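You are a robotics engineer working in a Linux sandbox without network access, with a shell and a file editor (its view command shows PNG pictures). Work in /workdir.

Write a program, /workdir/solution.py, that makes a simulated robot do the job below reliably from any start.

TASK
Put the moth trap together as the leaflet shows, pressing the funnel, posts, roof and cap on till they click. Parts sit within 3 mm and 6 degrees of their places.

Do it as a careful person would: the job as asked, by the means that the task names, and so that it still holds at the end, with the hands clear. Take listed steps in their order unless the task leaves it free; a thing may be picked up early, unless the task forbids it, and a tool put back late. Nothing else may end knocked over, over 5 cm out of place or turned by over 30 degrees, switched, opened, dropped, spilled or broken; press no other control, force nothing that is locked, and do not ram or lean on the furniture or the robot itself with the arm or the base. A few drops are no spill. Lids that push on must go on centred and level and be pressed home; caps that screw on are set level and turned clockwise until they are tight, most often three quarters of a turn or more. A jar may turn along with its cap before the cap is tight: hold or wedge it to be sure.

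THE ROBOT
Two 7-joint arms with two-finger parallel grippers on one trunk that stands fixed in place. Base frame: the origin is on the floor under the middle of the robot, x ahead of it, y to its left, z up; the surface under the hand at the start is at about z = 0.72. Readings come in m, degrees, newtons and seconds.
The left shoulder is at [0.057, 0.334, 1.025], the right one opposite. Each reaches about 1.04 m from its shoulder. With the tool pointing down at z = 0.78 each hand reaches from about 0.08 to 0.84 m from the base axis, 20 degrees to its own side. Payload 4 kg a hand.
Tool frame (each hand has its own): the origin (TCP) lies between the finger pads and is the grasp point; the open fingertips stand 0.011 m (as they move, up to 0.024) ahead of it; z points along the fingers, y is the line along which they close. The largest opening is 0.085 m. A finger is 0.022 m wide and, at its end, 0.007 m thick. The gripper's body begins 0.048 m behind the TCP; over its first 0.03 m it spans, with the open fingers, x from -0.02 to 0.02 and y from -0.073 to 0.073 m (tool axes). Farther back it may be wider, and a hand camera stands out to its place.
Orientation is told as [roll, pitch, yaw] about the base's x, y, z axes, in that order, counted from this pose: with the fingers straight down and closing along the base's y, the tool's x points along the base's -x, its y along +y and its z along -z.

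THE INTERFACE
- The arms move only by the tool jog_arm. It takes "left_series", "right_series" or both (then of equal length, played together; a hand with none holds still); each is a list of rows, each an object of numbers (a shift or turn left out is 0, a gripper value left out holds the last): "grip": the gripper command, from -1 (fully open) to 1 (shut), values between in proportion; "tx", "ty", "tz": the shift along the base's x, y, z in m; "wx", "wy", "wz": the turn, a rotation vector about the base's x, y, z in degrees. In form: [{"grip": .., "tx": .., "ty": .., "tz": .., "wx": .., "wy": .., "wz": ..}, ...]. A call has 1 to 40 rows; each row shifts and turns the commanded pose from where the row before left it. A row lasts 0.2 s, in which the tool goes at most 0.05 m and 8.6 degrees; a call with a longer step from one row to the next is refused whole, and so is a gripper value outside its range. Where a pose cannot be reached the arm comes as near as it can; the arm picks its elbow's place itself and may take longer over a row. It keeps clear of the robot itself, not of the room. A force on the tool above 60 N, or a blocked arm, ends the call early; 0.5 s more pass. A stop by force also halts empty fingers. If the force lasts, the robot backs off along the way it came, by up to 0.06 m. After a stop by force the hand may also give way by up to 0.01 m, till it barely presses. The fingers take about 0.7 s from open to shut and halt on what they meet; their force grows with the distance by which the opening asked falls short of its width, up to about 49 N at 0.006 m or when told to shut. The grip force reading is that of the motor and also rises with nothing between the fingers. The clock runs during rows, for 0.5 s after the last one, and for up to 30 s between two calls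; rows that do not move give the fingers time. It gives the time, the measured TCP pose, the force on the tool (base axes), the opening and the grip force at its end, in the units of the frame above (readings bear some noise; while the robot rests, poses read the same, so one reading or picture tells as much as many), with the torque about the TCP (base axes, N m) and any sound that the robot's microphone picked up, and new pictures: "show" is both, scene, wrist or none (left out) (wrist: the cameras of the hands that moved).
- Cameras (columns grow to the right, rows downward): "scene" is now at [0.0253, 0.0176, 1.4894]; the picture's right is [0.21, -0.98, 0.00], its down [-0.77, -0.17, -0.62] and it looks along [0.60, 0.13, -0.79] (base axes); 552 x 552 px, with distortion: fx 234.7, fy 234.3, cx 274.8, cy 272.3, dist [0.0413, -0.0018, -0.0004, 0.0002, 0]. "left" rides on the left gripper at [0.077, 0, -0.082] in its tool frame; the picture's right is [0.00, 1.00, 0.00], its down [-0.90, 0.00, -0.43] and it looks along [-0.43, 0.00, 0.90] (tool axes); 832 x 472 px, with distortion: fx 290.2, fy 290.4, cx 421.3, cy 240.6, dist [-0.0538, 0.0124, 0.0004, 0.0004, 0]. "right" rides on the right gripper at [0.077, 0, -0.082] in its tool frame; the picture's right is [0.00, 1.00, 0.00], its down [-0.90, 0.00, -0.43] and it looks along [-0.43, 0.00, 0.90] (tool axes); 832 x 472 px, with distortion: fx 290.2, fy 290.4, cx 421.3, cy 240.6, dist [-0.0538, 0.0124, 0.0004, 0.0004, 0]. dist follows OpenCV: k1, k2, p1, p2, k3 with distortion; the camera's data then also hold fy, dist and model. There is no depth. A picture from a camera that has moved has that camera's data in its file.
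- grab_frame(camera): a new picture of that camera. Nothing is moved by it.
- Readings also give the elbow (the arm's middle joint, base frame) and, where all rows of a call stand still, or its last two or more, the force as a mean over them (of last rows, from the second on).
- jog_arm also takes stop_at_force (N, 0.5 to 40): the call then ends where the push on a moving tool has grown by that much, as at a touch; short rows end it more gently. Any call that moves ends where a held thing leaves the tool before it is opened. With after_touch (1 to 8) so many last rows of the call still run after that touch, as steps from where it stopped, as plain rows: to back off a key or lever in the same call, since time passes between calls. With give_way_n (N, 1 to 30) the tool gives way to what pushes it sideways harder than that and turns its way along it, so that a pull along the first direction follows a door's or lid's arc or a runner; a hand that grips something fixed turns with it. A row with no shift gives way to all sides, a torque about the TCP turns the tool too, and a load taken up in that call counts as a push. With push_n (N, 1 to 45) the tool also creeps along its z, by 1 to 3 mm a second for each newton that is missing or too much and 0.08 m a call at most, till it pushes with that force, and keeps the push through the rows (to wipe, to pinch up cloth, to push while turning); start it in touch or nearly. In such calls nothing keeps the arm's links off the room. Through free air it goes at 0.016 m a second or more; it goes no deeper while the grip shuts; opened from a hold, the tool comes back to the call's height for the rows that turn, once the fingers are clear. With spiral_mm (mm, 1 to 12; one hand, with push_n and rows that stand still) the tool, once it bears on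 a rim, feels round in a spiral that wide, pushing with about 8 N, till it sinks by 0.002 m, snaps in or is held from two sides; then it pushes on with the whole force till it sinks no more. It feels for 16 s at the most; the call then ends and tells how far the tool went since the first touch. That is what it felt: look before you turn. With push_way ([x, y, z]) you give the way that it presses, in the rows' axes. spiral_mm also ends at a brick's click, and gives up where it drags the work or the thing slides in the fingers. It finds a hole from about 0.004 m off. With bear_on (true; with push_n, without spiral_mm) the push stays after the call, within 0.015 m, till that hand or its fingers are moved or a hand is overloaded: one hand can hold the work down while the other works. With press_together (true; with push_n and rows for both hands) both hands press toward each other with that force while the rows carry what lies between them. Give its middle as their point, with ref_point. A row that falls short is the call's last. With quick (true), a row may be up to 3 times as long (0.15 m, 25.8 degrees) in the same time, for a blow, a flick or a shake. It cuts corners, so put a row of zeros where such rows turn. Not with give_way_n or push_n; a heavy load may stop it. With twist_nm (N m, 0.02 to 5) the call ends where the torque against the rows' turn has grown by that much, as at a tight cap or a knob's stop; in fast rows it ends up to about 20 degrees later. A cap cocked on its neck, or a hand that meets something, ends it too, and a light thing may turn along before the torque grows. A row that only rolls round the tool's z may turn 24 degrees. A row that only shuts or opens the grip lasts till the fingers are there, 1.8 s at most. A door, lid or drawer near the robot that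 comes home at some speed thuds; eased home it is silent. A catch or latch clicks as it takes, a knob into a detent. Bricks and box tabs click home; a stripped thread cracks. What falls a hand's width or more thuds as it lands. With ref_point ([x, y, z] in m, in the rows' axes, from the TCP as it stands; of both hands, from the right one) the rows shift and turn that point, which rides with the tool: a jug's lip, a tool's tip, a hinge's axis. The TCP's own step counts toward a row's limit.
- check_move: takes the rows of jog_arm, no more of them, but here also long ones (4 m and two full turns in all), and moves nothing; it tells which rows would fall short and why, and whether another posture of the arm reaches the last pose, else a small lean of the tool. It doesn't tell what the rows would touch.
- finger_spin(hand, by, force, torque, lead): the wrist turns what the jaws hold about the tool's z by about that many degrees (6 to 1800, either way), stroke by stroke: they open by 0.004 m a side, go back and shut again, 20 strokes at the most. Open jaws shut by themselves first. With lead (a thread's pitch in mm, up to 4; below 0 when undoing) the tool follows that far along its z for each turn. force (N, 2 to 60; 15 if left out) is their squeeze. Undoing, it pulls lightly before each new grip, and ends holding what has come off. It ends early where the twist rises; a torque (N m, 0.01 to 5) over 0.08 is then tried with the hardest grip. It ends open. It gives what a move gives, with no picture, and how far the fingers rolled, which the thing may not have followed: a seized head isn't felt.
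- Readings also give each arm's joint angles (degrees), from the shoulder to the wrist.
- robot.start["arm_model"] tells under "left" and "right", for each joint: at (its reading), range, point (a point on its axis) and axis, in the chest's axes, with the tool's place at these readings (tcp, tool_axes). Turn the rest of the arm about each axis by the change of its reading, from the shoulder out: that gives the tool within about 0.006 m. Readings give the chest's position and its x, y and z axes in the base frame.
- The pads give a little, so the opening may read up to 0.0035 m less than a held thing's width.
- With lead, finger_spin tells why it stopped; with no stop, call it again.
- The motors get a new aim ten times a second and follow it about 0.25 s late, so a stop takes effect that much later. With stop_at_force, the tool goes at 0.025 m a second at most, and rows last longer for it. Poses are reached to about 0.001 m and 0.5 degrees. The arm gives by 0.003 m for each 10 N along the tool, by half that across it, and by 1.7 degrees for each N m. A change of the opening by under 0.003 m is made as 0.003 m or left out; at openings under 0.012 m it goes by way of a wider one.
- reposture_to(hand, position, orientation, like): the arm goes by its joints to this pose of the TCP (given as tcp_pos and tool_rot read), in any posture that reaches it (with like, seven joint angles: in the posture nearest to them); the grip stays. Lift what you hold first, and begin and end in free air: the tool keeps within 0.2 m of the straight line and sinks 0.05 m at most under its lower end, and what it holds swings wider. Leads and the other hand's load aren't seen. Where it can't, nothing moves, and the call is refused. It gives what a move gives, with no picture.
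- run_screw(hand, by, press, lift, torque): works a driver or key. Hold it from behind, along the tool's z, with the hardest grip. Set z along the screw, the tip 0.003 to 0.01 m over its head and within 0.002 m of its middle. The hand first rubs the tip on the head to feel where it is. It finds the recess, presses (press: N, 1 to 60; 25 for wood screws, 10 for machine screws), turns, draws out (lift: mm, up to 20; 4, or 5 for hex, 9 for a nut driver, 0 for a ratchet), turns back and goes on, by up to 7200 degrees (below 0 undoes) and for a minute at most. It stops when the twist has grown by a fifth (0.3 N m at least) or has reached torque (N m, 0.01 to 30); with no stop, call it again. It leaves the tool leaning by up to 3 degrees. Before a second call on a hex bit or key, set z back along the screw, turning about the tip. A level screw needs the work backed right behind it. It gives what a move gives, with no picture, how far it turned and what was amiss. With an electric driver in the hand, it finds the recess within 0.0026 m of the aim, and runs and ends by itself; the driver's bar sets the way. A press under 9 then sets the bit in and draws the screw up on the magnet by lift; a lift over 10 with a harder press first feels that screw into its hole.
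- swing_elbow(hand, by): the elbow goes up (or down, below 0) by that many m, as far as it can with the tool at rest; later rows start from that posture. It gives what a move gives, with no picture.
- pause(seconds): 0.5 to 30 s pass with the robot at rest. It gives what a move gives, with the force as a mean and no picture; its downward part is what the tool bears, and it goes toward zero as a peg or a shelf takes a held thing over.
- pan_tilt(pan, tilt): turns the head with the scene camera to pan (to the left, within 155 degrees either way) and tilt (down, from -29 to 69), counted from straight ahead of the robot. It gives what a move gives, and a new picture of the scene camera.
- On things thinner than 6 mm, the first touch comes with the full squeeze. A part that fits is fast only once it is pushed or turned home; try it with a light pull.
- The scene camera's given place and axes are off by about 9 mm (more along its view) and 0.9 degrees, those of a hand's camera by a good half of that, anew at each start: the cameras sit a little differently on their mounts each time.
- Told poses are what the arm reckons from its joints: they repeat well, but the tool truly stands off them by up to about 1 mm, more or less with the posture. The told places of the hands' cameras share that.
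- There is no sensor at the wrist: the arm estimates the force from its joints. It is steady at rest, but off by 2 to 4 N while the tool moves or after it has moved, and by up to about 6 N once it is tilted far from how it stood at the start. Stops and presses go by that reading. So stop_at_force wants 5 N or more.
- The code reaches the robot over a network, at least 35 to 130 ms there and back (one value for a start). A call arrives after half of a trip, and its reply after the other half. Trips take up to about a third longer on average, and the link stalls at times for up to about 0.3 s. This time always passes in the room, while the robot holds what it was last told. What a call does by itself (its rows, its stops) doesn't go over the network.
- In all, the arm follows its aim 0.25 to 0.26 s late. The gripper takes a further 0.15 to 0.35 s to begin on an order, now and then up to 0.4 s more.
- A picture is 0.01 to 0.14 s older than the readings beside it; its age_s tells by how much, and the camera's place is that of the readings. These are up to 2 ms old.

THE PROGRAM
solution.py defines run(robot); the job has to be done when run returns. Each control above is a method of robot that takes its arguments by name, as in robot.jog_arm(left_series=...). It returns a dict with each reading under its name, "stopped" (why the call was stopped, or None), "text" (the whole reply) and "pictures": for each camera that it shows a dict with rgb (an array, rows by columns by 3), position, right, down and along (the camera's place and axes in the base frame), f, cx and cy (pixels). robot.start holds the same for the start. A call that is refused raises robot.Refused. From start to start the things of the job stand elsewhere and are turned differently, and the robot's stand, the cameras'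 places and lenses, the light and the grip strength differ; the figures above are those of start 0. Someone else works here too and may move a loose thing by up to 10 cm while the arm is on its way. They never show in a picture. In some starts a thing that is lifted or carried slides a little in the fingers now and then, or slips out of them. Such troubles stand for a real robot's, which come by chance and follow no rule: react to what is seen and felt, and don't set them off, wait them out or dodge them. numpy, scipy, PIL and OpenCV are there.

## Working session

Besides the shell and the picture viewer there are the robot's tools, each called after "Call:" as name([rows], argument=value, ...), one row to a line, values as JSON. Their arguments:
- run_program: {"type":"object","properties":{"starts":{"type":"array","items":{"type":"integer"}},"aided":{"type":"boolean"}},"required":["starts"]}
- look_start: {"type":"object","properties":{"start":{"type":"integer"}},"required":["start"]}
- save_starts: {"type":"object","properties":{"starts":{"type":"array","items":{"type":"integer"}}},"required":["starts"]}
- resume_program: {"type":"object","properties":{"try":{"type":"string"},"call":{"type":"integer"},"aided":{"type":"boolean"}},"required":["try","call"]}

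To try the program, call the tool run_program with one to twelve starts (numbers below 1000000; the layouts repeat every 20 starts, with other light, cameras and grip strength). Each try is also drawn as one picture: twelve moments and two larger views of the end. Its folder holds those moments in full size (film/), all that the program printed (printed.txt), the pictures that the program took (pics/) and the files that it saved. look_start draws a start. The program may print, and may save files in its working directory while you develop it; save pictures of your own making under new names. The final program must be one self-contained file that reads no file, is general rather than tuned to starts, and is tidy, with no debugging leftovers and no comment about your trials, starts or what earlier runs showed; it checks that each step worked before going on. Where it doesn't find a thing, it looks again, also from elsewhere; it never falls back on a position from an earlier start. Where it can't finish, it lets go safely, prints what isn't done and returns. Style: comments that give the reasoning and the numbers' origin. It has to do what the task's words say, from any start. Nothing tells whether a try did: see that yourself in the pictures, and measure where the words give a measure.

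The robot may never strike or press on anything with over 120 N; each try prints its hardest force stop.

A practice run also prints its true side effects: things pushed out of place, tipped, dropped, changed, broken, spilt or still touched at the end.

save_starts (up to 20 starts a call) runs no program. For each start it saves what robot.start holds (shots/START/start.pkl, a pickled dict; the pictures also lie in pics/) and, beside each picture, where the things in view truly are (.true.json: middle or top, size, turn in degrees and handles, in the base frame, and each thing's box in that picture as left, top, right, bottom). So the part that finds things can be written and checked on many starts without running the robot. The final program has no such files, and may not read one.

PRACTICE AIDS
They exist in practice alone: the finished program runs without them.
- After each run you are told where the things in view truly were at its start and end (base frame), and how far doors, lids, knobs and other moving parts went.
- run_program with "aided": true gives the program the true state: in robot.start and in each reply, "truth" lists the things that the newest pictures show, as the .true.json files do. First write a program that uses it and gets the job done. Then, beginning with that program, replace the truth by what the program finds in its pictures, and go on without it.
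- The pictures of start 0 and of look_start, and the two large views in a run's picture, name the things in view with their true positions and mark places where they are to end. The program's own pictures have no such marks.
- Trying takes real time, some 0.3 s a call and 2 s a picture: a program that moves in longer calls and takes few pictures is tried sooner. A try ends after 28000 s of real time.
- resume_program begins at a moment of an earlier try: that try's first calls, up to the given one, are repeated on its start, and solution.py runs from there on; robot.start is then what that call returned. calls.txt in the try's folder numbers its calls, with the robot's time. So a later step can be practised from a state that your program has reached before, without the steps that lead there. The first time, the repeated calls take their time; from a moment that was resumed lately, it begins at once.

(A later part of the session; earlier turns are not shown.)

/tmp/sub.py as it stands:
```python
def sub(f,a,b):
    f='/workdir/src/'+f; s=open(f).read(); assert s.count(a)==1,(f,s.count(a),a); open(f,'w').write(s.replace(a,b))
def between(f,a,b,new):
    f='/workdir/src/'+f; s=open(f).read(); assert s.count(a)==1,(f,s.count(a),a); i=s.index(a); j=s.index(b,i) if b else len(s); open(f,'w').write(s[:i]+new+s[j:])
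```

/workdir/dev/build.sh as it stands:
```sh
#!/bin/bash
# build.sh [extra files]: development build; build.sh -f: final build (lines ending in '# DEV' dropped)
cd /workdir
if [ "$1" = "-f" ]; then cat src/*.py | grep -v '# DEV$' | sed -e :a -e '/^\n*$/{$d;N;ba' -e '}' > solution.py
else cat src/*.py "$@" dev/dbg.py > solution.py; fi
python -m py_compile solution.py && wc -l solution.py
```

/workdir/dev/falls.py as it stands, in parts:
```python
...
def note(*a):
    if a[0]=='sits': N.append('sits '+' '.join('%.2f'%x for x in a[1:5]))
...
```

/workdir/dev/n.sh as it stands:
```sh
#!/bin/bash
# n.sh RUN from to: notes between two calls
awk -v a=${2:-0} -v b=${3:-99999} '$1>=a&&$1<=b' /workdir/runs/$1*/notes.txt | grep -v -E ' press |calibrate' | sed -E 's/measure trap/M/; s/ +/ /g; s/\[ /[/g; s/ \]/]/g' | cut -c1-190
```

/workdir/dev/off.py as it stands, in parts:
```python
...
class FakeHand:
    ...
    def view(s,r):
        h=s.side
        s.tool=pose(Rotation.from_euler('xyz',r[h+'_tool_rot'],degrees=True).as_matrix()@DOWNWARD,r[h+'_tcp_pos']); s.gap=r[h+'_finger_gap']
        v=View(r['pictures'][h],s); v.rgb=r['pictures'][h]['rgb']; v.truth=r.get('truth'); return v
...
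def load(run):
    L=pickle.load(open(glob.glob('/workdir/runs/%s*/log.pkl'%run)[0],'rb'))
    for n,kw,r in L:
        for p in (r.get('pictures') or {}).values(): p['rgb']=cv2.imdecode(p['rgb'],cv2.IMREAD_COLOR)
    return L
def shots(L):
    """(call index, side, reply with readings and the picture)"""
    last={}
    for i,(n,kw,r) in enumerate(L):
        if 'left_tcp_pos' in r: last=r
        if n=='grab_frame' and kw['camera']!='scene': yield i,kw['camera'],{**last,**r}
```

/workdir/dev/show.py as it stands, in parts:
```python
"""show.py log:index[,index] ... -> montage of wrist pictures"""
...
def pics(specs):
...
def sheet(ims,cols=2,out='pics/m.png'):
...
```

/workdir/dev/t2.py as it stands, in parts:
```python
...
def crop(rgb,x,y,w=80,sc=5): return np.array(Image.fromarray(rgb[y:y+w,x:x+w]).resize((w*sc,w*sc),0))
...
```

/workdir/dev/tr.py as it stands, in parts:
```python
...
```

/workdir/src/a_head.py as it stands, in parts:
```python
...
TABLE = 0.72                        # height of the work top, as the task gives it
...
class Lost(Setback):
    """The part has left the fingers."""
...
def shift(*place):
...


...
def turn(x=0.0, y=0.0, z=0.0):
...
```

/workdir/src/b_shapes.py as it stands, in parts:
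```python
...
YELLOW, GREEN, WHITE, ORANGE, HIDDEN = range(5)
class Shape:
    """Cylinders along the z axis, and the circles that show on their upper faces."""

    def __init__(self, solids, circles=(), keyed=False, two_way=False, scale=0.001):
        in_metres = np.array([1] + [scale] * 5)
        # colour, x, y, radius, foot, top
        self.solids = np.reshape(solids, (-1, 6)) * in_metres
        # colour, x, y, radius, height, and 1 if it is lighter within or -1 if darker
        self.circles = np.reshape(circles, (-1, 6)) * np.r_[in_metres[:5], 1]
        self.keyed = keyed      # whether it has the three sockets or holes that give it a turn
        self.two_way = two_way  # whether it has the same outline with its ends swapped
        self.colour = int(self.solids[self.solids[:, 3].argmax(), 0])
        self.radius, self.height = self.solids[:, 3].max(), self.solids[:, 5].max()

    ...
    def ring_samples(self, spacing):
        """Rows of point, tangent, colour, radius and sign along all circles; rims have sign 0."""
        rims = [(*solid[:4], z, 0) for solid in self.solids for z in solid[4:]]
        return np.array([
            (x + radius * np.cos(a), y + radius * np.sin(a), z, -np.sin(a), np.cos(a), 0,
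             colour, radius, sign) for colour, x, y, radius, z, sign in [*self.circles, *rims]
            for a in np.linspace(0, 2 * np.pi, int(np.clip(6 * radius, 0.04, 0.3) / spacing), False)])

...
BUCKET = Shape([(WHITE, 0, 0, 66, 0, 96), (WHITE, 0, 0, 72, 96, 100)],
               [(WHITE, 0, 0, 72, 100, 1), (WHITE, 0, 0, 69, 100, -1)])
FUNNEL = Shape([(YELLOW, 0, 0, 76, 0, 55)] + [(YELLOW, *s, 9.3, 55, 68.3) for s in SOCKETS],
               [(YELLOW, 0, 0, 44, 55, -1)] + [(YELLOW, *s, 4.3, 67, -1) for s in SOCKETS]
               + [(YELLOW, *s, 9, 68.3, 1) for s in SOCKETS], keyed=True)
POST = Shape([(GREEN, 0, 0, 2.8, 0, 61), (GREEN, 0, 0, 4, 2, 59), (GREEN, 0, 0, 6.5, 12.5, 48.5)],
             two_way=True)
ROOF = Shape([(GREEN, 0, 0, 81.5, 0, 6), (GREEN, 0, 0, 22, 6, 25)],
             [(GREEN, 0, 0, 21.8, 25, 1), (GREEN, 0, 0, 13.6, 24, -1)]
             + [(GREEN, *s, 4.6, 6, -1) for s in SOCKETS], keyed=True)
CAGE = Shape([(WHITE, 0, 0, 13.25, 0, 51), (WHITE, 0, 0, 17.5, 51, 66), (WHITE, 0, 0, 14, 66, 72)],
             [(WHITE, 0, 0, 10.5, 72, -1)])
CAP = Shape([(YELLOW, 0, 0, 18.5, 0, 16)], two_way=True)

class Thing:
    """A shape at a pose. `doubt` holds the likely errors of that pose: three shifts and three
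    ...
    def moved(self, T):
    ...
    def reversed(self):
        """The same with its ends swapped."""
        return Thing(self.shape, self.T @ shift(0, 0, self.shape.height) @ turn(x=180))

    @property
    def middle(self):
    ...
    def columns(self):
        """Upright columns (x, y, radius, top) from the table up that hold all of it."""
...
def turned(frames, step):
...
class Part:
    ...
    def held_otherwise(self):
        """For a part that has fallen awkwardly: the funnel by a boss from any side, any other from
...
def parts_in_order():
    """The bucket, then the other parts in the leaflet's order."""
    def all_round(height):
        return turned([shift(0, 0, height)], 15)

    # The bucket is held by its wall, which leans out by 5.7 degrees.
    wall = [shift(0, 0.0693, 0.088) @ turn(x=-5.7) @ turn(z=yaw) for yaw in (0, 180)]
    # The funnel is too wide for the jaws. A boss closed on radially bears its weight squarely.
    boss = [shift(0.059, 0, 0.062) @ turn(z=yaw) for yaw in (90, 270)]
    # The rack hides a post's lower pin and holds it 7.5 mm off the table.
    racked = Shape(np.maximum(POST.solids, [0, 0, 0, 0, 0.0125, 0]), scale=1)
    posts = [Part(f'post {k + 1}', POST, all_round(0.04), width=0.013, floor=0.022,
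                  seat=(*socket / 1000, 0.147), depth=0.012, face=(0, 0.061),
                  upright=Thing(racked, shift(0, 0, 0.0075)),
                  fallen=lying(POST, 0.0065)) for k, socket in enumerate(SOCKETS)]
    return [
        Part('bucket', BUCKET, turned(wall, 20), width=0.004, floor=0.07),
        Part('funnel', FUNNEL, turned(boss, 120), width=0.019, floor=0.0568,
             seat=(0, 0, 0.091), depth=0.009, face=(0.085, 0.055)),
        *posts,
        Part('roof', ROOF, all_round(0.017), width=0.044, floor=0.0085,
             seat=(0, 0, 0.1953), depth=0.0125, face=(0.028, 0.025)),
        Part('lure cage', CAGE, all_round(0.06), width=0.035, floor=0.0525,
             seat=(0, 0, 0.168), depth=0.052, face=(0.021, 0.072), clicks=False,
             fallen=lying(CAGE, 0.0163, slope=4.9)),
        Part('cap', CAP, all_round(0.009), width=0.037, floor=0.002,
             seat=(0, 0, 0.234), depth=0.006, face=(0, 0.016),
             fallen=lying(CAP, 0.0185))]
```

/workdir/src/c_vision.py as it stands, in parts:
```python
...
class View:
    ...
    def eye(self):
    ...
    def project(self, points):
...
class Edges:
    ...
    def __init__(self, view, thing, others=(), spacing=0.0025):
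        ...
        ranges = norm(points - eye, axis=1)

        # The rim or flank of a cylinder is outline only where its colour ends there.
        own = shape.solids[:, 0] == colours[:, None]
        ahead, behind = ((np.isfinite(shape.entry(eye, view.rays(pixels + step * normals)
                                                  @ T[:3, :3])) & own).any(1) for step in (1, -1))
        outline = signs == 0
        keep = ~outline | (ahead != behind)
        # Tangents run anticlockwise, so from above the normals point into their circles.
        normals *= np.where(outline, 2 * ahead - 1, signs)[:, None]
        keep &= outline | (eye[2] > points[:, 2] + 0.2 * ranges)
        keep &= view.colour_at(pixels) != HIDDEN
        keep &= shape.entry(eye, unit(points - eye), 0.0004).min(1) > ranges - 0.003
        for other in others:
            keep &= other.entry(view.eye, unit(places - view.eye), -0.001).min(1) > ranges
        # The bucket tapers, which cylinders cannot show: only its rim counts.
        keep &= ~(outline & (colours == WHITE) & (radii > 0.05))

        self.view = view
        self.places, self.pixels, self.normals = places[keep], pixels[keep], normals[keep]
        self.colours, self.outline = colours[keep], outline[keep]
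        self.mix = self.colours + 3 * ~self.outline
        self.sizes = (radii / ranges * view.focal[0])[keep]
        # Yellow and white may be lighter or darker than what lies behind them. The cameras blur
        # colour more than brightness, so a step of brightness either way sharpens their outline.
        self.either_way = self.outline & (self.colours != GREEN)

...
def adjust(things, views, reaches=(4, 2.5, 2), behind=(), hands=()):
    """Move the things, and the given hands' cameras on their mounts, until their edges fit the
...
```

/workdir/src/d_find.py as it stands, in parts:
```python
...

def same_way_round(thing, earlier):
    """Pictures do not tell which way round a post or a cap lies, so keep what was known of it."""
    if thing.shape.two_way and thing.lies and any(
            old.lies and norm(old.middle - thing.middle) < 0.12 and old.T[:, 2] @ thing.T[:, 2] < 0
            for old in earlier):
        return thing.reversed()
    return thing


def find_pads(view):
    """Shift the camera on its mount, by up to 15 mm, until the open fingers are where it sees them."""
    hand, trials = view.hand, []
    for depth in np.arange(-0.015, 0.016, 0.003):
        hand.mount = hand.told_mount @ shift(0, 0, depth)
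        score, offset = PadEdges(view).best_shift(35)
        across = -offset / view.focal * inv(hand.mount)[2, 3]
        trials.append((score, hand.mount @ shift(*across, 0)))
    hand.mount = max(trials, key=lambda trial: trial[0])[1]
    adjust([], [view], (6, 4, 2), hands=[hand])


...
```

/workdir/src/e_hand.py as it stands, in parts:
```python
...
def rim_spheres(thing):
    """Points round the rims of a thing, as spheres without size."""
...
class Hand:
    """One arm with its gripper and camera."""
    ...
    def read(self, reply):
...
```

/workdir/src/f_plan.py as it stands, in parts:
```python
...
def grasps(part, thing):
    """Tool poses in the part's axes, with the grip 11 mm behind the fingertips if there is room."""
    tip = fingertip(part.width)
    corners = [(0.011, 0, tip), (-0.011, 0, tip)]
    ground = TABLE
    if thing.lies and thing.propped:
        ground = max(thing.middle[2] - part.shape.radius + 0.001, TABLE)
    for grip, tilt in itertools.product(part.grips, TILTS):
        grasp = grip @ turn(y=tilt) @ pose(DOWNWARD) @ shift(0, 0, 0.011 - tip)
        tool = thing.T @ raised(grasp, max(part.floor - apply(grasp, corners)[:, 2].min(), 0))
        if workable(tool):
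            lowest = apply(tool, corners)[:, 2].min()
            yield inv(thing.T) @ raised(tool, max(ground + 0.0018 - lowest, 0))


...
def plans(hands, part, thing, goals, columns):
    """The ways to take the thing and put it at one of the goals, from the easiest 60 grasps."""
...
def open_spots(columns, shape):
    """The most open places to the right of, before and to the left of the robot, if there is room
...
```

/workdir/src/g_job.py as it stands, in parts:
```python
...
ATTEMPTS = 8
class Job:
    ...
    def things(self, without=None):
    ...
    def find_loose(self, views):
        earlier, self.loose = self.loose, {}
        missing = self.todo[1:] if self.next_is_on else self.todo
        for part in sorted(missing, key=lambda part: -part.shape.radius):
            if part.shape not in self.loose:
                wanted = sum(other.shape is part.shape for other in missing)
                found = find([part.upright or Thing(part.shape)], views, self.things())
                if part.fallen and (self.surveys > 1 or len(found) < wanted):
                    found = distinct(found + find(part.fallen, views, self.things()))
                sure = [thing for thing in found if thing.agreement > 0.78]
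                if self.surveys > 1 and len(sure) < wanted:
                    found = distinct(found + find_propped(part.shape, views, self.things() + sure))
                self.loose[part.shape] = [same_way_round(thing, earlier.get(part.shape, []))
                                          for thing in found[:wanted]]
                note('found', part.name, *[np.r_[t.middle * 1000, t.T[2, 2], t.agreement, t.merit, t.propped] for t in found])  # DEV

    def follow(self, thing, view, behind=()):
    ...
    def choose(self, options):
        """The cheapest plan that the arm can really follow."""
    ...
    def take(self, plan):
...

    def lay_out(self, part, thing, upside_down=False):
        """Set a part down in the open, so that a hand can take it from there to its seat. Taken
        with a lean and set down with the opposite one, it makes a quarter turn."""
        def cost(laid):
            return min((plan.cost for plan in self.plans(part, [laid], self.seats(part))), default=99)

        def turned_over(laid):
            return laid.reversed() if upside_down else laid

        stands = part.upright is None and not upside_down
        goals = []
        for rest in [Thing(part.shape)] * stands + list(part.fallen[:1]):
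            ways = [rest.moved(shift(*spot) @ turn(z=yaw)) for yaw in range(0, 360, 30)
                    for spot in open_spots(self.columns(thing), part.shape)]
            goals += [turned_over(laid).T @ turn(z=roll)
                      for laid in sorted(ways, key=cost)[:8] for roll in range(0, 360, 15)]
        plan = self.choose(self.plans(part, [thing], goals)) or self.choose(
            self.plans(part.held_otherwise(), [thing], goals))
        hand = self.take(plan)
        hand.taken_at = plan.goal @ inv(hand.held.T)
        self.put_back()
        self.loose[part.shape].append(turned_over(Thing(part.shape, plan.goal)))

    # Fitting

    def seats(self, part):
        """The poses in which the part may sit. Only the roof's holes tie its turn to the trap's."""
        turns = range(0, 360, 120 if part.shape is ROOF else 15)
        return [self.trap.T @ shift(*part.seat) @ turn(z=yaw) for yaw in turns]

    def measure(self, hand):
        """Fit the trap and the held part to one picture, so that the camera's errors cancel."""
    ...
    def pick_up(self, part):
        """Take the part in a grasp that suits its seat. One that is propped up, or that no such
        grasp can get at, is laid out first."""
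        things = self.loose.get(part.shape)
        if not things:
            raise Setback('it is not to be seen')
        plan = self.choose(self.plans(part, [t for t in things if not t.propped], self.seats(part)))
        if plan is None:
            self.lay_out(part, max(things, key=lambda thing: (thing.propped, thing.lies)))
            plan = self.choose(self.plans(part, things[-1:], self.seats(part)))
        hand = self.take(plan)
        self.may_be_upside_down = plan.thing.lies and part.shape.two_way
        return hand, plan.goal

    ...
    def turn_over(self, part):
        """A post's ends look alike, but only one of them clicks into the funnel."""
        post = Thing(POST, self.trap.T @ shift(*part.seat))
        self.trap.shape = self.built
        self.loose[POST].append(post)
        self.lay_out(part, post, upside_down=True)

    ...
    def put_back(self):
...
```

Call:
run_program(starts=[72,75,74,66], aided=true)

```text
start 72: the program ran to its end; ended at 954 s after 530 calls; force stops 0; side effects: trap roof was dropped, not set down; trap funnel was dropped, not set down; picture: runs/027_start72/film.png
truly, at the start (base frame, m): trap bucket middle [0.555, -0.086, 0.77], turned 32.0 degrees; lure cage middle [0.419, 0.316, 0.756], turned -82.0 degrees; trap funnel middle [0.445, 0.131, 0.754], turned -72.0 degrees; trap post middle [0.53, -0.267, 0.758], turned -113.0 degrees; trap post middle [0.51, -0.313, 0.758], turned -113.0 degrees; trap post middle [0.49, -0.359, 0.758], turned -113.0 degrees; trap roof middle [0.701, -0.399, 0.733], turned 4.0 degrees; cage cap middle [0.649, 0.312, 0.728], turned 75.0 degrees; post rack middle [0.51, -0.313, 0.73], turned -113.0 degrees; cage stand middle [0.54, 0.28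, 0.733], turned -90.0 degrees
truly, at the end (base frame, m): 
funnel: dropped on purpose: funnel
roof: dropped on purpose: roof
lure cage: dropped on purpose: cage
cap: dropped on purpose: cap
cap: it is not to be seen
cap: it did not go into its place
cap: it did not go into its place
Not fitted: cap
calls 531 cpu 224

start 75: the program ran to its end; ended at 915 s after 504 calls; force stops 0; side effects: none; picture: runs/027_start75/film.png
truly, at the start (base frame, m): trap bucket middle [0.695, -0.088, 0.77], turned -107.0 degrees; lure cage middle [0.681, 0.442, 0.756], turned -54.0 degrees; trap funnel middle [0.552, 0.118, 0.754], turned -79.0 degrees; trap post middle [0.489, -0.182, 0.758], turned -61.0 degrees; trap post middle [0.513, -0.225, 0.758], turned -61.0 degrees; trap post middle [0.537, -0.269, 0.758], turned -61.0 degrees; trap roof middle [0.752, -0.357, 0.733], turned -80.0 degrees; cage cap middle [0.832, 0.041, 0.728], turned -142.0 degrees; post rack middle [0.513, -0.225, 0.73], turned -61.0 degrees; cage stand middle [0.64, 0.33, 0.733], turned -90.0 degrees
truly, at the end (base frame, m): trap bucket middle [0.387, -0.029, 0.77], turned -88.0 degrees; lure cage middle [0.387, -0.029, 0.924], turned 62.0 degrees; trap funnel middle [0.387, -0.029, 0.845], turned -74.0 degrees; trap roof middle [0.387, -0.029, 0.928], turned -74.0 degrees; post rack middle [0.513, -0.225, 0.73], turned -61.0 degrees
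funnel: dropped on purpose: funnel
roof: dropped on purpose: roof
lure cage: dropped on purpose: cage
cap: dropped on purpose: cap
cap: it slipped out of the fingers
cap: it did not go into its place
cap: it did not go into its place
Not fitted: cap
calls 505 cpu 173

start 74: the program ran to its end; ended at 502 s after 294 calls; force stops 0; side effects: none; picture: runs/027_start74/film.png
truly, at the start (base frame, m): trap bucket middle [0.397, -0.126, 0.77], turned -77.0 degrees; lure cage middle [0.519, 0.035, 0.756], turned 132.0 degrees; trap funnel middle [0.658, 0.019, 0.754], turned 111.0 degrees; trap post middle [0.467, -0.299, 0.758], turned -100.0 degrees; trap post middle [0.459, -0.348, 0.758], turned -100.0 degrees; trap post middle [0.45, -0.398, 0.758], turned -100.0 degrees; trap roof middle [0.675, -0.198, 0.733], turned -90.0 degrees; cage cap middle [0.337, 0.179, 0.728], turned -139.0 degrees; post rack middle [0.459, -0.348, 0.73], turned -100.0 degrees; cage stand middle [0.54, 0.28, 0.733], turned -90.0 degrees
truly, at the end (base frame, m): trap bucket middle [0.397, -0.124, 0.77], turned -77.0 degrees; lure cage middle [0.397, -0.123, 0.924], turned 125.0 degrees; trap funnel middle [0.397, -0.124, 0.845], turned 120.0 degrees; trap post middle [0.397, -0.065, 0.897], turned -55.0 degrees; trap roof middle [0.397, -0.124, 0.928], turned -120.0 degrees; cage cap middle [0.397, -0.123, 0.962], turned -168.0 degrees; post rack middle [0.458, -0.348, 0.73], turned -100.0 degrees; cage stand middle [0.54, 0.28, 0.733], turned -90.0 degrees
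roof: it is not where it was
lure cage: dropped on purpose: cage
The moth trap is put together.
calls 295 cpu 103

start 66: the program ran to its end; ended at 932 s after 532 calls; force stops 0; side effects: none; picture: runs/027_start66/film.png
truly, at the start (base frame, m): trap bucket middle [0.499, 0.044, 0.77], turned 96.0 degrees; lure cage middle [0.647, 0.3, 0.756], turned -156.0 degrees; trap funnel middle [0.424, 0.302, 0.754], turned 163.0 degrees; trap post middle [0.58, -0.086, 0.758], turned -85.0 degrees; trap post middle [0.584, -0.136, 0.758], turned -85.0 degrees; trap post middle [0.589, -0.186, 0.758], turned -85.0 degrees; trap roof middle [0.842, -0.191, 0.733], turned 177.0 degrees; cage cap middle [0.721, 0.388, 0.728], turned -26.0 degrees; post rack middle [0.584, -0.136, 0.73], turned -85.0 degrees; cage stand middle [0.54, 0.48, 0.733], turned -90.0 degrees
truly, at the end (base frame, m): trap bucket middle [0.499, 0.042, 0.77], turned 96.0 degrees; lure cage middle [0.499, 0.042, 0.924], turned -164.0 degrees; trap funnel middle [0.499, 0.042, 0.845], turned 121.0 degrees; trap post middle [0.448, 0.011, 0.897], turned -9.0 degrees; trap post middle [0.55, 0.013, 0.897], turned -70.0 degrees; trap post middle [0.498, 0.101, 0.897], turned -55.0 degrees; trap roof middle [0.499, 0.042, 0.928], turned -119.0 degrees; cage cap middle [0.725, 0.349, 0.728], turned 175.0 degrees; cage stand middle [0.54, 0.48, 0.733], turned -90.0 degrees
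funnel: dropped on purpose: funnel
roof: dropped on purpose: roof
lure cage: dropped on purpose: cage
cap: it slipped out of the fingers
cap: dropped on purpose: cap
cap: it did not go into its place
cap: it did not go into its place
Not fitted: cap
calls 533 cpu 197
```

```bash
cd /workdir; python dev/drops.py 027 | cut -c1-110
```

```text
== 027_start66
  43 DROPPED funnel [0.46 0.2 0.91]
  212 DROPPED roof [ 0.84 -0.19 0.85]
  280 DROPPED cage [0.64 0.29 0.89]
  283 lure cage [0.694, 0.246, 0.736] tilt 85
  323 lure cage [0.419, -0.13, 0.736] tilt 85
  367 SETBACK cap it slipped out of the fingers
  369 cage cap [0.757, 0.363, 0.728] tilt 180
  401 DROPPED cap [0.7 0.29 0.88]
  404 cage cap [0.725, 0.35, 0.728] tilt 180
  473 SETBACK cap it did not go into its place
== 027_start72
  59 DROPPED funnel [0.43 0.05 0.92]
  238 DROPPED roof [ 0.36 -0.2 0.98]
  307 DROPPED cage [0.41 0.27 0.91]
  310 lure cage [0.425, 0.228, 0.736] tilt 85
  369 DROPPED cap [ 0.39 -0.08 1. ]
  372 cage cap [0.435, -0.031, 0.928] tilt 180
  389 SETBACK cap it is not to be seen
  429 cage cap [0.422, 0.145, 0.728] tilt 180
  479 SETBACK cap it did not go into its place
== 027_start74
  157 SETBACK roof it is not where it was
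  218 DROPPED cage [ 0.45 -0.05 1.02]
== 027_start75
  55 DROPPED funnel [0.51 0.16 0.89]
  218 DROPPED roof [ 0.73 -0.35 0.85]
  288 DROPPED cage [0.42 0.02 1.03]
  291 lure cage [0.451, 0.076, 0.736] tilt 85
  352 DROPPED cap [0.83 0.04 0.84]
  387 SETBACK cap it slipped out of the fingers
  450 SETBACK cap it did not go into its place
```

View /workdir/runs/027_start72/film.png

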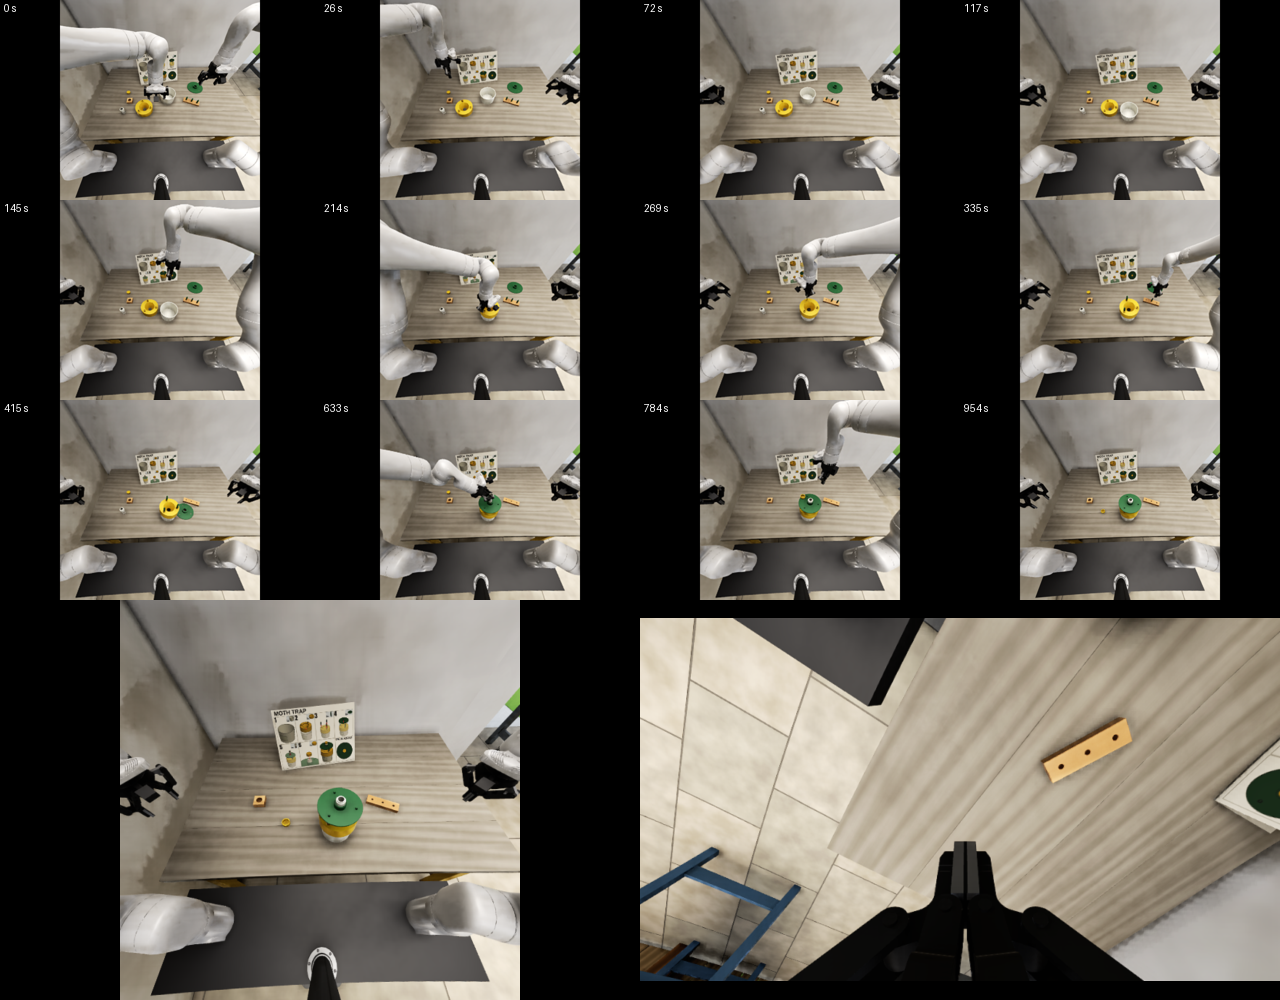

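```bash
cd /workdir; dev/n.sh 027_start72 389 540 | grep -v "sits" | cut -c1-170; tail -8 runs/027_start72/calls.txt; python dev/tr.py 027_start72 roof 495 540 | tail -8
```

```text
389 found trap [386.87 -79.65 721.22] 14.82 0.75 next is on False
389 found cap
389 SETBACK cap it is not to be seen
409 found trap [386.49 -79.96 720.5] 14.66 0.76 next is on False
409 found cap [435.41 -30.59 929.6 1. 0.94 154.78 1.]
410 plan cap right 3.75 [0.44 -0.03 0.95 -70.81 0.44 0.45 -0.] [0.42 0.14 0.74 -30. 0. 0. 0.]
413 follow [435.46 -30.5 929.45] [0.05 0.09 -0.14] 0.98 47
415 follow [435.57 -30.72 929.2] [0.11 -0.22 -0.25] 0.96 46
421 gripped 36.7 [0.33 -0.34 -0.97]
427 plan cap left 0.01 [0.42 0.14 0.74 60. 0. 0. 0.] [0.39 -0.08 0.98 44.66 -0.02 0.01 0.]
430 follow [422.87 145.46 727.96] [2.87 5.46 -0.04] 0.92 57
432 follow [422.84 145.39 728.01] [-0.03 -0.06 0.05] 0.95 59
436 gripped 36.7 [-0.13 -0.19 0.54]
438 M [385.33 -80.86 720.21] [-0.56 -0.71 0.21] 14.51 0.81 149 held [-0.24 -0.02 0.33] [0.01 0.1 0.] 1.0 33
440 M [385.41 -80.57 720.09] [-0.02 0.02 0.08] 14.53 0.77 134 held [-0.23 -0.02 0.28] [0.02 0.15 0.] 1.0 33
446 down 6.28 [0.54 -0.34 6.28] [-0.8 -1. 0.2]
449 M [385.33 -80.37 719.98] [-0.01 0.14 -0.02] 14.46 0.78 142 held [-0.27 -0.02 0.33] [0.01 0.14 0.] 1.0 33
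451 M [385.04 -80.01 719.68] [-0.26 0.51 -0.32] 14.48 0.8 140 held [-0.25 -0.04 0.27] [-0. 0.17 -0.] 0.97 32
456 down 6.09 [0.5 -0.06 6.09] [-0.1 0.4 -0.5]
459 M [385.18 -80.67 720.15] [0.21 -0.6 0.15] 14.55 0.8 147 held [-0.25 -0.01 0.33] [0.01 0.1 0.] 1.0 33
461 M [385.61 -80.78 719.99] [0.17 -0.22 -0.02] 14.51 0.78 140 held [-0.2 -0.02 0.26] [0.02 0.15 0.] 1.0 33
467 down 6.2 [-1.35 -1.33 6.2] [-1. 0.7 0.2]
470 M [385.19 -80.71 720.1] [-0.09 0.19 0.09] 14.58 0.84 155 held [-0.24 -0.02 0.33] [0.01 0.09 0.] 1.0 33
472 M [385.08 -80.63 719.91] [-0.22 -0. -0.09] 14.51 0.83 147 held [-0.26 -0.05 0.29] [0.03 0.15 0.] 0.97 32
478 down 5.87 [0.34 0.54 5.87] [1.4 0.7 1.1]
479 SETBACK cap it did not go into its place
490 found trap [386.47 -80. 720.75] 14.74 0.81 next is on False
493 M [385. -80.59 720.36] [-0.87 -0.36 0.36] 14.49 0.81 148 held [-0.55 -0.02 0.62] [0.09 0.62 0.01] 1.0 33
495 M [385.72 -80.62 720.05] [0.36 -0.11 0.05] 14.45 0.8 142 held [-0.43 -0.01 0.39] [0.14 1.18 0.01] 1.0 33
501 down 6.39 [0.23 -0.57 6.39] [-0.4 -0.2 0.9]
504 M [385.22 -80.49 720.12] [-0.2 0.26 0.11] 14.48 0.83 156 held [-0.56 -0.03 0.66] [0.02 0.53 0.01] 1.0 33
506 M [385.48 -80.23 720.32] [0.05 0.03 0.32] 14.5 0.79 139 held [-0.54 0.03 0.47] [0.43 1.27 0.05] 0.97 32
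510 down 6.41 [-0.04 -0.1 6.41] [-0.3 0.8 0.2]
513 M [385.04 -80.78 720.07] [-0.17 -0.39 0.07] 14.45 0.79 150 held [-0.57 -0.02 0.66] [0.07 0.56 0.] 1.0 33
515 M [385.24 -80.3 720.1] [0.01 0.29 0.09] 14.49 0.79 140 held [-0.44 -0.03 0.4] [0.02 1.19 -0.] 1.0 33
517 down 6.38 [-0.43 -0.59 6.38] [0.6 0.2 -1.3]
520 M [385.11 -80.57 720.29] [0.06 -0.18 0.29] 14.5 0.81 153 held [-0.59 -0.02 0.66] [0.13 0.68 0.01] 1.0 33
522 M [385.6 -80.39 720.24] [0.18 0.17 0.24] 14.45 0.79 140 held [-0.47 0.02 0.47] [0.29 1.06 0.03] 0.97 32
525 down 6.41 [1.04 0.6 6.41] [-0.9 0.1 0.3]
526 SETBACK cap it did not go into its place
523 937.3 s jog_arm
524 938.9 s jog_arm
525 940.1 s jog_arm
526 944.9 s jog_arm
527 948.0 s jog_arm
528 949.4 s jog_arm
529 950.4 s jog_arm
530 954.2 s jog_arm
```

```bash
cd /workdir; export OMP_NUM_THREADS=1 OPENBLAS_NUM_THREADS=1; cat > /tmp/t7.py <<'E'
exec(open('/workdir/dev/off.py').read())
ims=[]
for name,calls in (('027_start72',(372,376,412,414,429,431)),('027_start66',(360,404,408,426,428,432))):
    L=load(name); H={s:FakeHand(s) for s in ('left','right')}
    S=list(shots(L))
    for c in calls:
        i,s,r=min(S,key=lambda x:abs(x[0]-c)); v=H[s].view(r); t=[x for x in r['truth'] if x['name']=='cage cap']
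        if not t: continue
        p=v.project(np.array(t[0]['centre'])).astype(int); h=int(.04*290/norm(v.eye-t[0]['centre']))
        ims.append(np.array(Image.fromarray(v.rgb).crop((*(p-h),*(p+h))).resize((250,250),Image.LANCZOS)))
sheet(ims,6)
E
python /tmp/t7.py
```

```text
(no output)
```

View /workdir/pics/m.png

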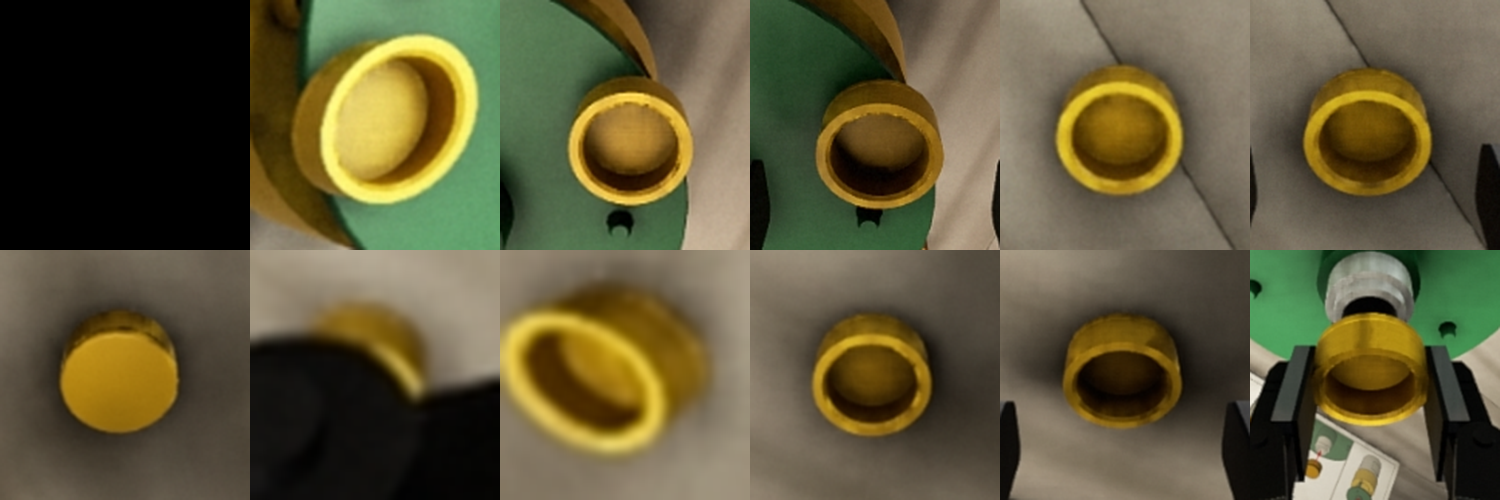

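```bash
cd /workdir; python - <<'E'
exec(open('/workdir/dev/sub.py').read())
f='b_shapes.py'
sub(f,'"""Cylinders along the z axis, and the circles that show on their upper faces."""','"""Cylinders along the z axis, and the circles that show on their faces."""')
sub(f,"        # colour, x, y, radius, height, and 1 if it is lighter within or -1 if darker\n","        # colour, x, y, radius (below 0 on an underside), height, 1 if lighter within or else -1\n")
sub(f,'''            for a in np.linspace(0, 2 * np.pi, int(np.clip(6 * radius, 0.04, 0.3) / spacing), False)])''',
'''            for a in np.linspace(0, 2 * np.pi, int(np.clip(6 * abs(radius), 0.04, 0.3) / spacing), False)])''')
sub(f,"CAP = Shape([(YELLOW, 0, 0, 18.5, 0, 16)], two_way=True)","CAP = Shape([(YELLOW, 0, 0, 18.5, 0, 16)], [(YELLOW, 0, 0, -14.3, 0, -1)], two_way=True)")
sub(f,'''        return Thing(self.shape, self.T @ shift(0, 0, self.shape.height) @ turn(x=180))
''','''        other = Thing(self.shape, self.T @ shift(0, 0, self.shape.height) @ turn(x=180))
        other.propped = self.propped
        return other
''')
sub(f,'''        return turned([shift(0, 0, height)], 15)

''','''        return turned([shift(0, 0, height)], 15)

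    def from_either_end(shape, height):
        return all_round(height) + [Thing(shape).reversed().T @ grip for grip in all_round(height)]

''')
sub(f,"POST, all_round(0.04), width","POST, from_either_end(POST, 0.04), width")
sub(f,"CAP, all_round(0.009), width","CAP, from_either_end(CAP, 0.009), width")
f='c_vision.py'
sub(f,"        keep &= outline | (eye[2] > points[:, 2] + 0.2 * ranges)\n","        keep &= outline | (np.sign(radii) * (eye[2] - points[:, 2]) > 0.2 * ranges)\n")
sub(f,"self.sizes = (radii / ranges * view.focal[0])[keep]","self.sizes = np.abs(radii / ranges * view.focal[0])[keep]")
sub(f,"so from above the normals point into their circles.","so the normals of a circle in view point into it.")
f='d_find.py'
between(f,"def same_way_round(","def find_pads",'''def right_way_round(thing, views, known, earlier):
    """A cap shows its hollow side. A post's ends look alike, so keep what was known of it."""
    if thing.shape is CAP:
        ways = [thing, thing.reversed()]
        for way in ways:
            adjust([way], views, (3, 2), known)
        return max(ways, key=lambda way: way.merit)
    if thing.shape is POST and thing.lies and any(
            old.lies and norm(old.middle - thing.middle) < 0.12 and old.T[:, 2] @ thing.T[:, 2] < 0
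            for old in earlier):
        return thing.reversed()
    return thing


''')
f='f_plan.py'
sub(f,"    ground = TABLE\n    if thing.lies and thing.propped:\n        ground = max(thing.middle[2] - part.shape.radius + 0.001, TABLE)\n",
"    ground = max(rim_spheres(thing)[:, 2].min() + 0.001, TABLE) if thing.propped else TABLE\n")
f='g_job.py'
sub(f,'''                self.loose[part.shape] = [same_way_round(thing, earlier.get(part.shape, []))
                                          for thing in found[:wanted]]
''','''                self.loose[part.shape] = [
                    right_way_round(thing, views, self.things(), earlier.get(part.shape, []))
                    for thing in found[:wanted]]
''')
sub(f,"for t in found])  # DEV","for t in self.loose[part.shape]])  # DEV")
between(f,"    def lay_out(","    # Fitting",'''    def lay_out(self, part, thing):
        """Set a part down in the open, so that a hand can take it from there to its seat. Taken
        with a lean and set down with the opposite one, it makes a quarter turn."""
        def cost(laid):
            return min((plan.cost for plan in self.plans(part, [laid], self.seats(part))), default=99)

        goals = []
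        for rest in [Thing(part.shape)] * (part.upright is None) + list(part.fallen[:1]):
            ways = [rest.moved(shift(*spot) @ turn(z=yaw)) for yaw in range(0, 360, 30)
                    for spot in open_spots(self.columns(thing), part.shape)]
            goals += [laid.T @ turn(z=roll)
                      for laid in sorted(ways, key=cost)[:8] for roll in range(0, 360, 15)]
        plan = self.choose(self.plans(part, [thing], goals)) or self.choose(
            self.plans(part.held_otherwise(), [thing], goals))
        hand = self.take(plan)
        hand.taken_at = plan.goal @ inv(hand.held.T)
        self.put_back()
        self.loose[part.shape].append(Thing(part.shape, plan.goal))

''')
sub(f,"plan.thing.lies and part.shape.two_way","plan.thing.lies and part.shape is POST")
sub(f,"        post = Thing(POST, self.trap.T @ shift(*part.seat))\n","        post = Thing(POST, self.trap.T @ shift(*part.seat)).reversed()\n")
sub(f,"self.lay_out(part, post, upside_down=True)","self.lay_out(part, post)")
E
export OMP_NUM_THREADS=1 OPENBLAS_NUM_THREADS=1; (python dev/fallset.py 027_start66 & python dev/fallset.py 027_start72; wait)
```

```text
027_start66 [46, 216, 283, 369, 404]
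027_start72 [62, 242, 310, 372]
```

```bash
cd /workdir; export OMP_NUM_THREADS=1 OPENBLAS_NUM_THREADS=1; python dev/falls.py 027_66_3 027_66_4 027_72_3 026_73_454 | cut -c1-200
cat > dev/x2.py <<'E'


# ---- development only: drop parts on purpose
import random as _random
DROP={'left':None}
_jog=Hand.jog
def _dropping_jog(self,rows,**options):
    if 'rng' not in DROP:
        DROP['rng']=_random.Random(int(abs(self.mount[0,3]*1e9+self.robot.start['left_tcp_pos'][0]*1e5))+SEED)
        DROP['left']={k:DROP['rng'].uniform(2,45) for k in DROP['rng'].sample(WHICH,COUNT)}
    name={id(BUCKET):'bucket',id(FUNNEL):'funnel',id(POST):JOB[0].todo[0].name,id(ROOF):'roof',id(CAGE):'cage',id(CAP):'cap'}[id(self.held.shape)] if self.held else None
    if name in DROP['left'] and not options and len(rows)>4 and 'tx' in rows[0]:
        k=int(DROP['left'][name]); DROP['left'][name]-=len(rows)
        if k<len(rows):
            del DROP['left'][name]
            rows=[dict(r) for r in rows[:k+3]]; rows[max(k-1,0)]['grip']=float(1-2*(self.gap+.008)/.085)
            self.held=None; _jog(self,rows); note('DROPPED',name,self.tool[:3,3])
            raise Lost('hook')
    return _jog(self,rows,**options)
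Hand.jog=_dropping_jog
JOB=[]; _init=Job.__init__
def _keep_init(self,robot): _init(self,robot); JOB[:]=[self]; DROP.pop('rng',None)
Job.__init__=_keep_init
SEED=1; WHICH=['post 1','post 3','cap']; COUNT=3; ATTEMPTS=6
E
dev/build.sh dev/x2.py
```

```text
027_66_369 cap on=0 sits 0.00 0.21 0.00 0.00 | cap off [ 0.7 -0.6  1.5] tilt 179.9/180 0.96 296 cpu 8
027_66_404 cap on=0 sits 0.00 0.17 0.00 0.00 | cap off [0.2 0.6 0. ] tilt 179.9/180 0.90 155 cpu 10
027_66_46 funnel on=0 sits 10.79 1.46 0.05 63.00 cpu 43
027_72_310 lure cage on=0 sits 14.04 2.14 0.04 13.00 | cage off [0.9 0.2 0.1] tilt 84.9/85 0.85 392 cpu 34
027_72_372 cap on=0 sits 2.24 0.46 0.02 3.00 MISSING cap cpu 15
026_73_454 cap on=0 sits 0.00 0.77 0.00 0.00 cpu 8
1631 solution.py
```

Call:
run_program(starts=[66,63,65,80], aided=true)

```text
start 66: the program ran to its end; ended at 525 s after 321 calls; force stops 0; side effects: none; picture: runs/028_start66/film.png
truly, at the start (base frame, m): trap bucket middle [0.499, 0.044, 0.77], turned 96.0 degrees; lure cage middle [0.647, 0.3, 0.756], turned -156.0 degrees; trap funnel middle [0.424, 0.302, 0.754], turned 163.0 degrees; trap post middle [0.58, -0.086, 0.758], turned -85.0 degrees; trap post middle [0.584, -0.136, 0.758], turned -85.0 degrees; trap post middle [0.589, -0.186, 0.758], turned -85.0 degrees; trap roof middle [0.842, -0.191, 0.733], turned 177.0 degrees; cage cap middle [0.721, 0.388, 0.728], turned -26.0 degrees; post rack middle [0.584, -0.136, 0.73], turned -85.0 degrees; cage stand middle [0.54, 0.48, 0.733], turned -90.0 degrees
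truly, at the end (base frame, m): trap bucket middle [0.498, 0.044, 0.77], turned 96.0 degrees; lure cage middle [0.498, 0.045, 0.924], turned 173.0 degrees; trap funnel middle [0.498, 0.044, 0.845], turned 122.0 degrees; trap roof middle [0.498, 0.044, 0.928], turned -118.0 degrees; cage cap middle [0.498, 0.045, 0.962], turned 129.0 degrees; cage stand middle [0.54, 0.48, 0.733], turned -90.0 degrees
cap: hook
The moth trap is put together.
calls 322 cpu 59

start 63: the program ran to its end; ended at 818 s after 426 calls; force stops 0; side effects: none; picture: runs/028_start63/film.png
truly, at the start (base frame, m): trap bucket middle [0.428, -0.123, 0.77], turned 108.0 degrees; lure cage middle [0.664, -0.001, 0.756], turned 171.0 degrees; trap funnel middle [0.567, 0.153, 0.754], turned 93.0 degrees; trap post middle [0.43, -0.298, 0.758], turned -74.0 degrees; trap post middle [0.444, -0.347, 0.758], turned -74.0 degrees; trap post middle [0.457, -0.395, 0.758], turned -74.0 degrees; trap roof middle [0.676, -0.326, 0.733], turned -90.0 degrees; cage cap middle [0.425, 0.016, 0.728], turned -180.0 degrees; post rack middle [0.444, -0.347, 0.73], turned -74.0 degrees; cage stand middle [0.54, 0.28, 0.733], turned -90.0 degrees
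truly, at the end (base frame, m): trap bucket middle [0.426, -0.12, 0.77], turned 108.0 degrees; lure cage middle [0.426, -0.12, 0.924], turned 125.0 degrees; trap funnel middle [0.426, -0.12, 0.845], turned 45.0 degrees; trap post middle [0.385, -0.078, 0.897], turned 180.0 degrees; trap roof middle [0.426, -0.12, 0.928], turned -76.0 degrees; cage cap middle [0.426, -0.12, 0.962], turned -180.0 degrees; post rack middle [0.443, -0.347, 0.73], turned -74.0 degrees; cage stand middle [0.54, 0.28, 0.733], turned -90.0 degrees
post 1: hook
post 2: it has shifted in the fingers
post 2: the bucket is not to be seen
post 3: hook
cap: hook
The moth trap is put together.
calls 427 cpu 156

start 65: the program ran to its end; ended at 667 s after 281 calls; force stops 0; side effects: none; picture: runs/028_start65/film.png
truly, at the start (base frame, m): trap bucket middle [0.586, -0.123, 0.77], turned 94.0 degrees; lure cage middle [0.734, 0.29, 0.756], turned -145.0 degrees; trap funnel middle [0.586, 0.128, 0.754], turned -88.0 degrees; trap post middle [0.416, -0.172, 0.758], turned -112.0 degrees; trap post middle [0.397, -0.218, 0.758], turned -112.0 degrees; trap post middle [0.379, -0.265, 0.758], turned -112.0 degrees; trap roof middle [0.643, -0.424, 0.733], turned -172.0 degrees; cage cap middle [0.368, -0.013, 0.728], turned -2.0 degrees; post rack middle [0.397, -0.218, 0.73], turned -112.0 degrees; cage stand middle [0.54, 0.28, 0.733], turned -90.0 degrees
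truly, at the end (base frame, m): trap bucket middle [0.379, 0.128, 0.77], turned 113.0 degrees; lure cage middle [0.734, 0.29, 0.756], turned -145.0 degrees; trap funnel middle [0.379, 0.128, 0.845], turned -70.0 degrees; trap post middle [0.434, 0.149, 0.897], turned -77.0 degrees; trap post middle [0.334, 0.166, 0.897], turned -63.0 degrees; trap roof middle [0.643, -0.424, 0.733], turned -172.0 degrees; cage cap middle [0.368, -0.013, 0.728], turned -2.0 degrees; post rack middle [0.398, -0.218, 0.73], turned -112.0 degrees; cage stand middle [0.54, 0.28, 0.733], turned -90.0 degrees
post 1: hook
post 3: it is not to be seen
post 3: it is not to be seen
post 3: it is not to be seen
post 3: it is not to be seen
post 3: it is not to be seen
post 3: it is not to be seen
Not fitted: post 3, roof, lure cage, cap
calls 282 cpu 319

start 80: the program ran to its end; ended at 588 s after 329 calls; force stops 0; side effects: none; picture: runs/028_start80/film.png
truly, at the start (base frame, m): trap bucket middle [0.66, 0.1, 0.77], turned -90.0 degrees; lure cage middle [0.678, 0.452, 0.756], turned -112.0 degrees; trap funnel middle [0.523, 0.3, 0.754], turned -62.0 degrees; trap post middle [0.522, -0.111, 0.758], turned -73.0 degrees; trap post middle [0.536, -0.159, 0.758], turned -73.0 degrees; trap post middle [0.55, -0.207, 0.758], turned -73.0 degrees; trap roof middle [0.742, -0.116, 0.733], turned 173.0 degrees; cage cap middle [0.59, 0.568, 0.728], turned 16.0 degrees; post rack middle [0.536, -0.159, 0.73], turned -73.0 degrees; cage stand middle [0.59, 0.48, 0.733], turned -90.0 degrees
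truly, at the end (base frame, m): trap bucket middle [0.43, 0.042, 0.77], turned -110.0 degrees; lure cage middle [0.429, 0.042, 0.924], turned -159.0 degrees; trap funnel middle [0.43, 0.042, 0.845], turned -125.0 degrees; trap post middle [0.376, 0.017, 0.897], turned -33.0 degrees; trap post middle [0.435, 0.101, 0.897], turned -33.0 degrees; trap post middle [0.478, 0.008, 0.897], turned -49.0 degrees; trap roof middle [0.43, 0.042, 0.928], turned -125.0 degrees; cage cap middle [0.429, 0.042, 0.962], turned -97.0 degrees; cage stand middle [0.59, 0.48, 0.733], turned -90.0 degrees
bucket: it is not where it was
cap: hook
The moth trap is put together.
calls 330 cpu 85
```

```bash
cd /workdir; python dev/drops.py 028 | cut -c1-110
```

```text
== 028_start63
  80 DROPPED post 1 [ 0.42 -0.23 0.95]
  80 SETBACK post 1 hook
  84 trap post [0.415, -0.226, 0.727] tilt 90
  146 SETBACK post 2 it has shifted in the fingers
  156 SETBACK post 2 the bucket is not to be seen
  225 DROPPED post 3 [ 0.41 -0.26 0.77]
  225 SETBACK post 3 hook
  229 trap post [0.409, -0.24, 0.727] tilt 90
  268 trap post [0.611, -0.139, 0.726] tilt 90
  378 DROPPED cap [0.42 0.02 0.9 ]
  378 SETBACK cap hook
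== 028_start65
  95 DROPPED post 1 [0.44 0.15 0.95]
  95 SETBACK post 1 hook
  98 trap post [0.404, 0.148, 0.731] tilt 90
  180 SETBACK post 3 it is not to be seen
== 028_start66
  239 DROPPED cap [0.64 0.27 0.9 ]
  239 SETBACK cap hook
  242 cage cap [0.713, 0.363, 0.728] tilt 180
  282 cage cap [0.426, 0.281, 0.739] tilt 90
== 028_start80
  35 SETBACK bucket it is not where it was
  275 DROPPED cap [0.47 0.17 0.98]
  275 SETBACK cap hook
```

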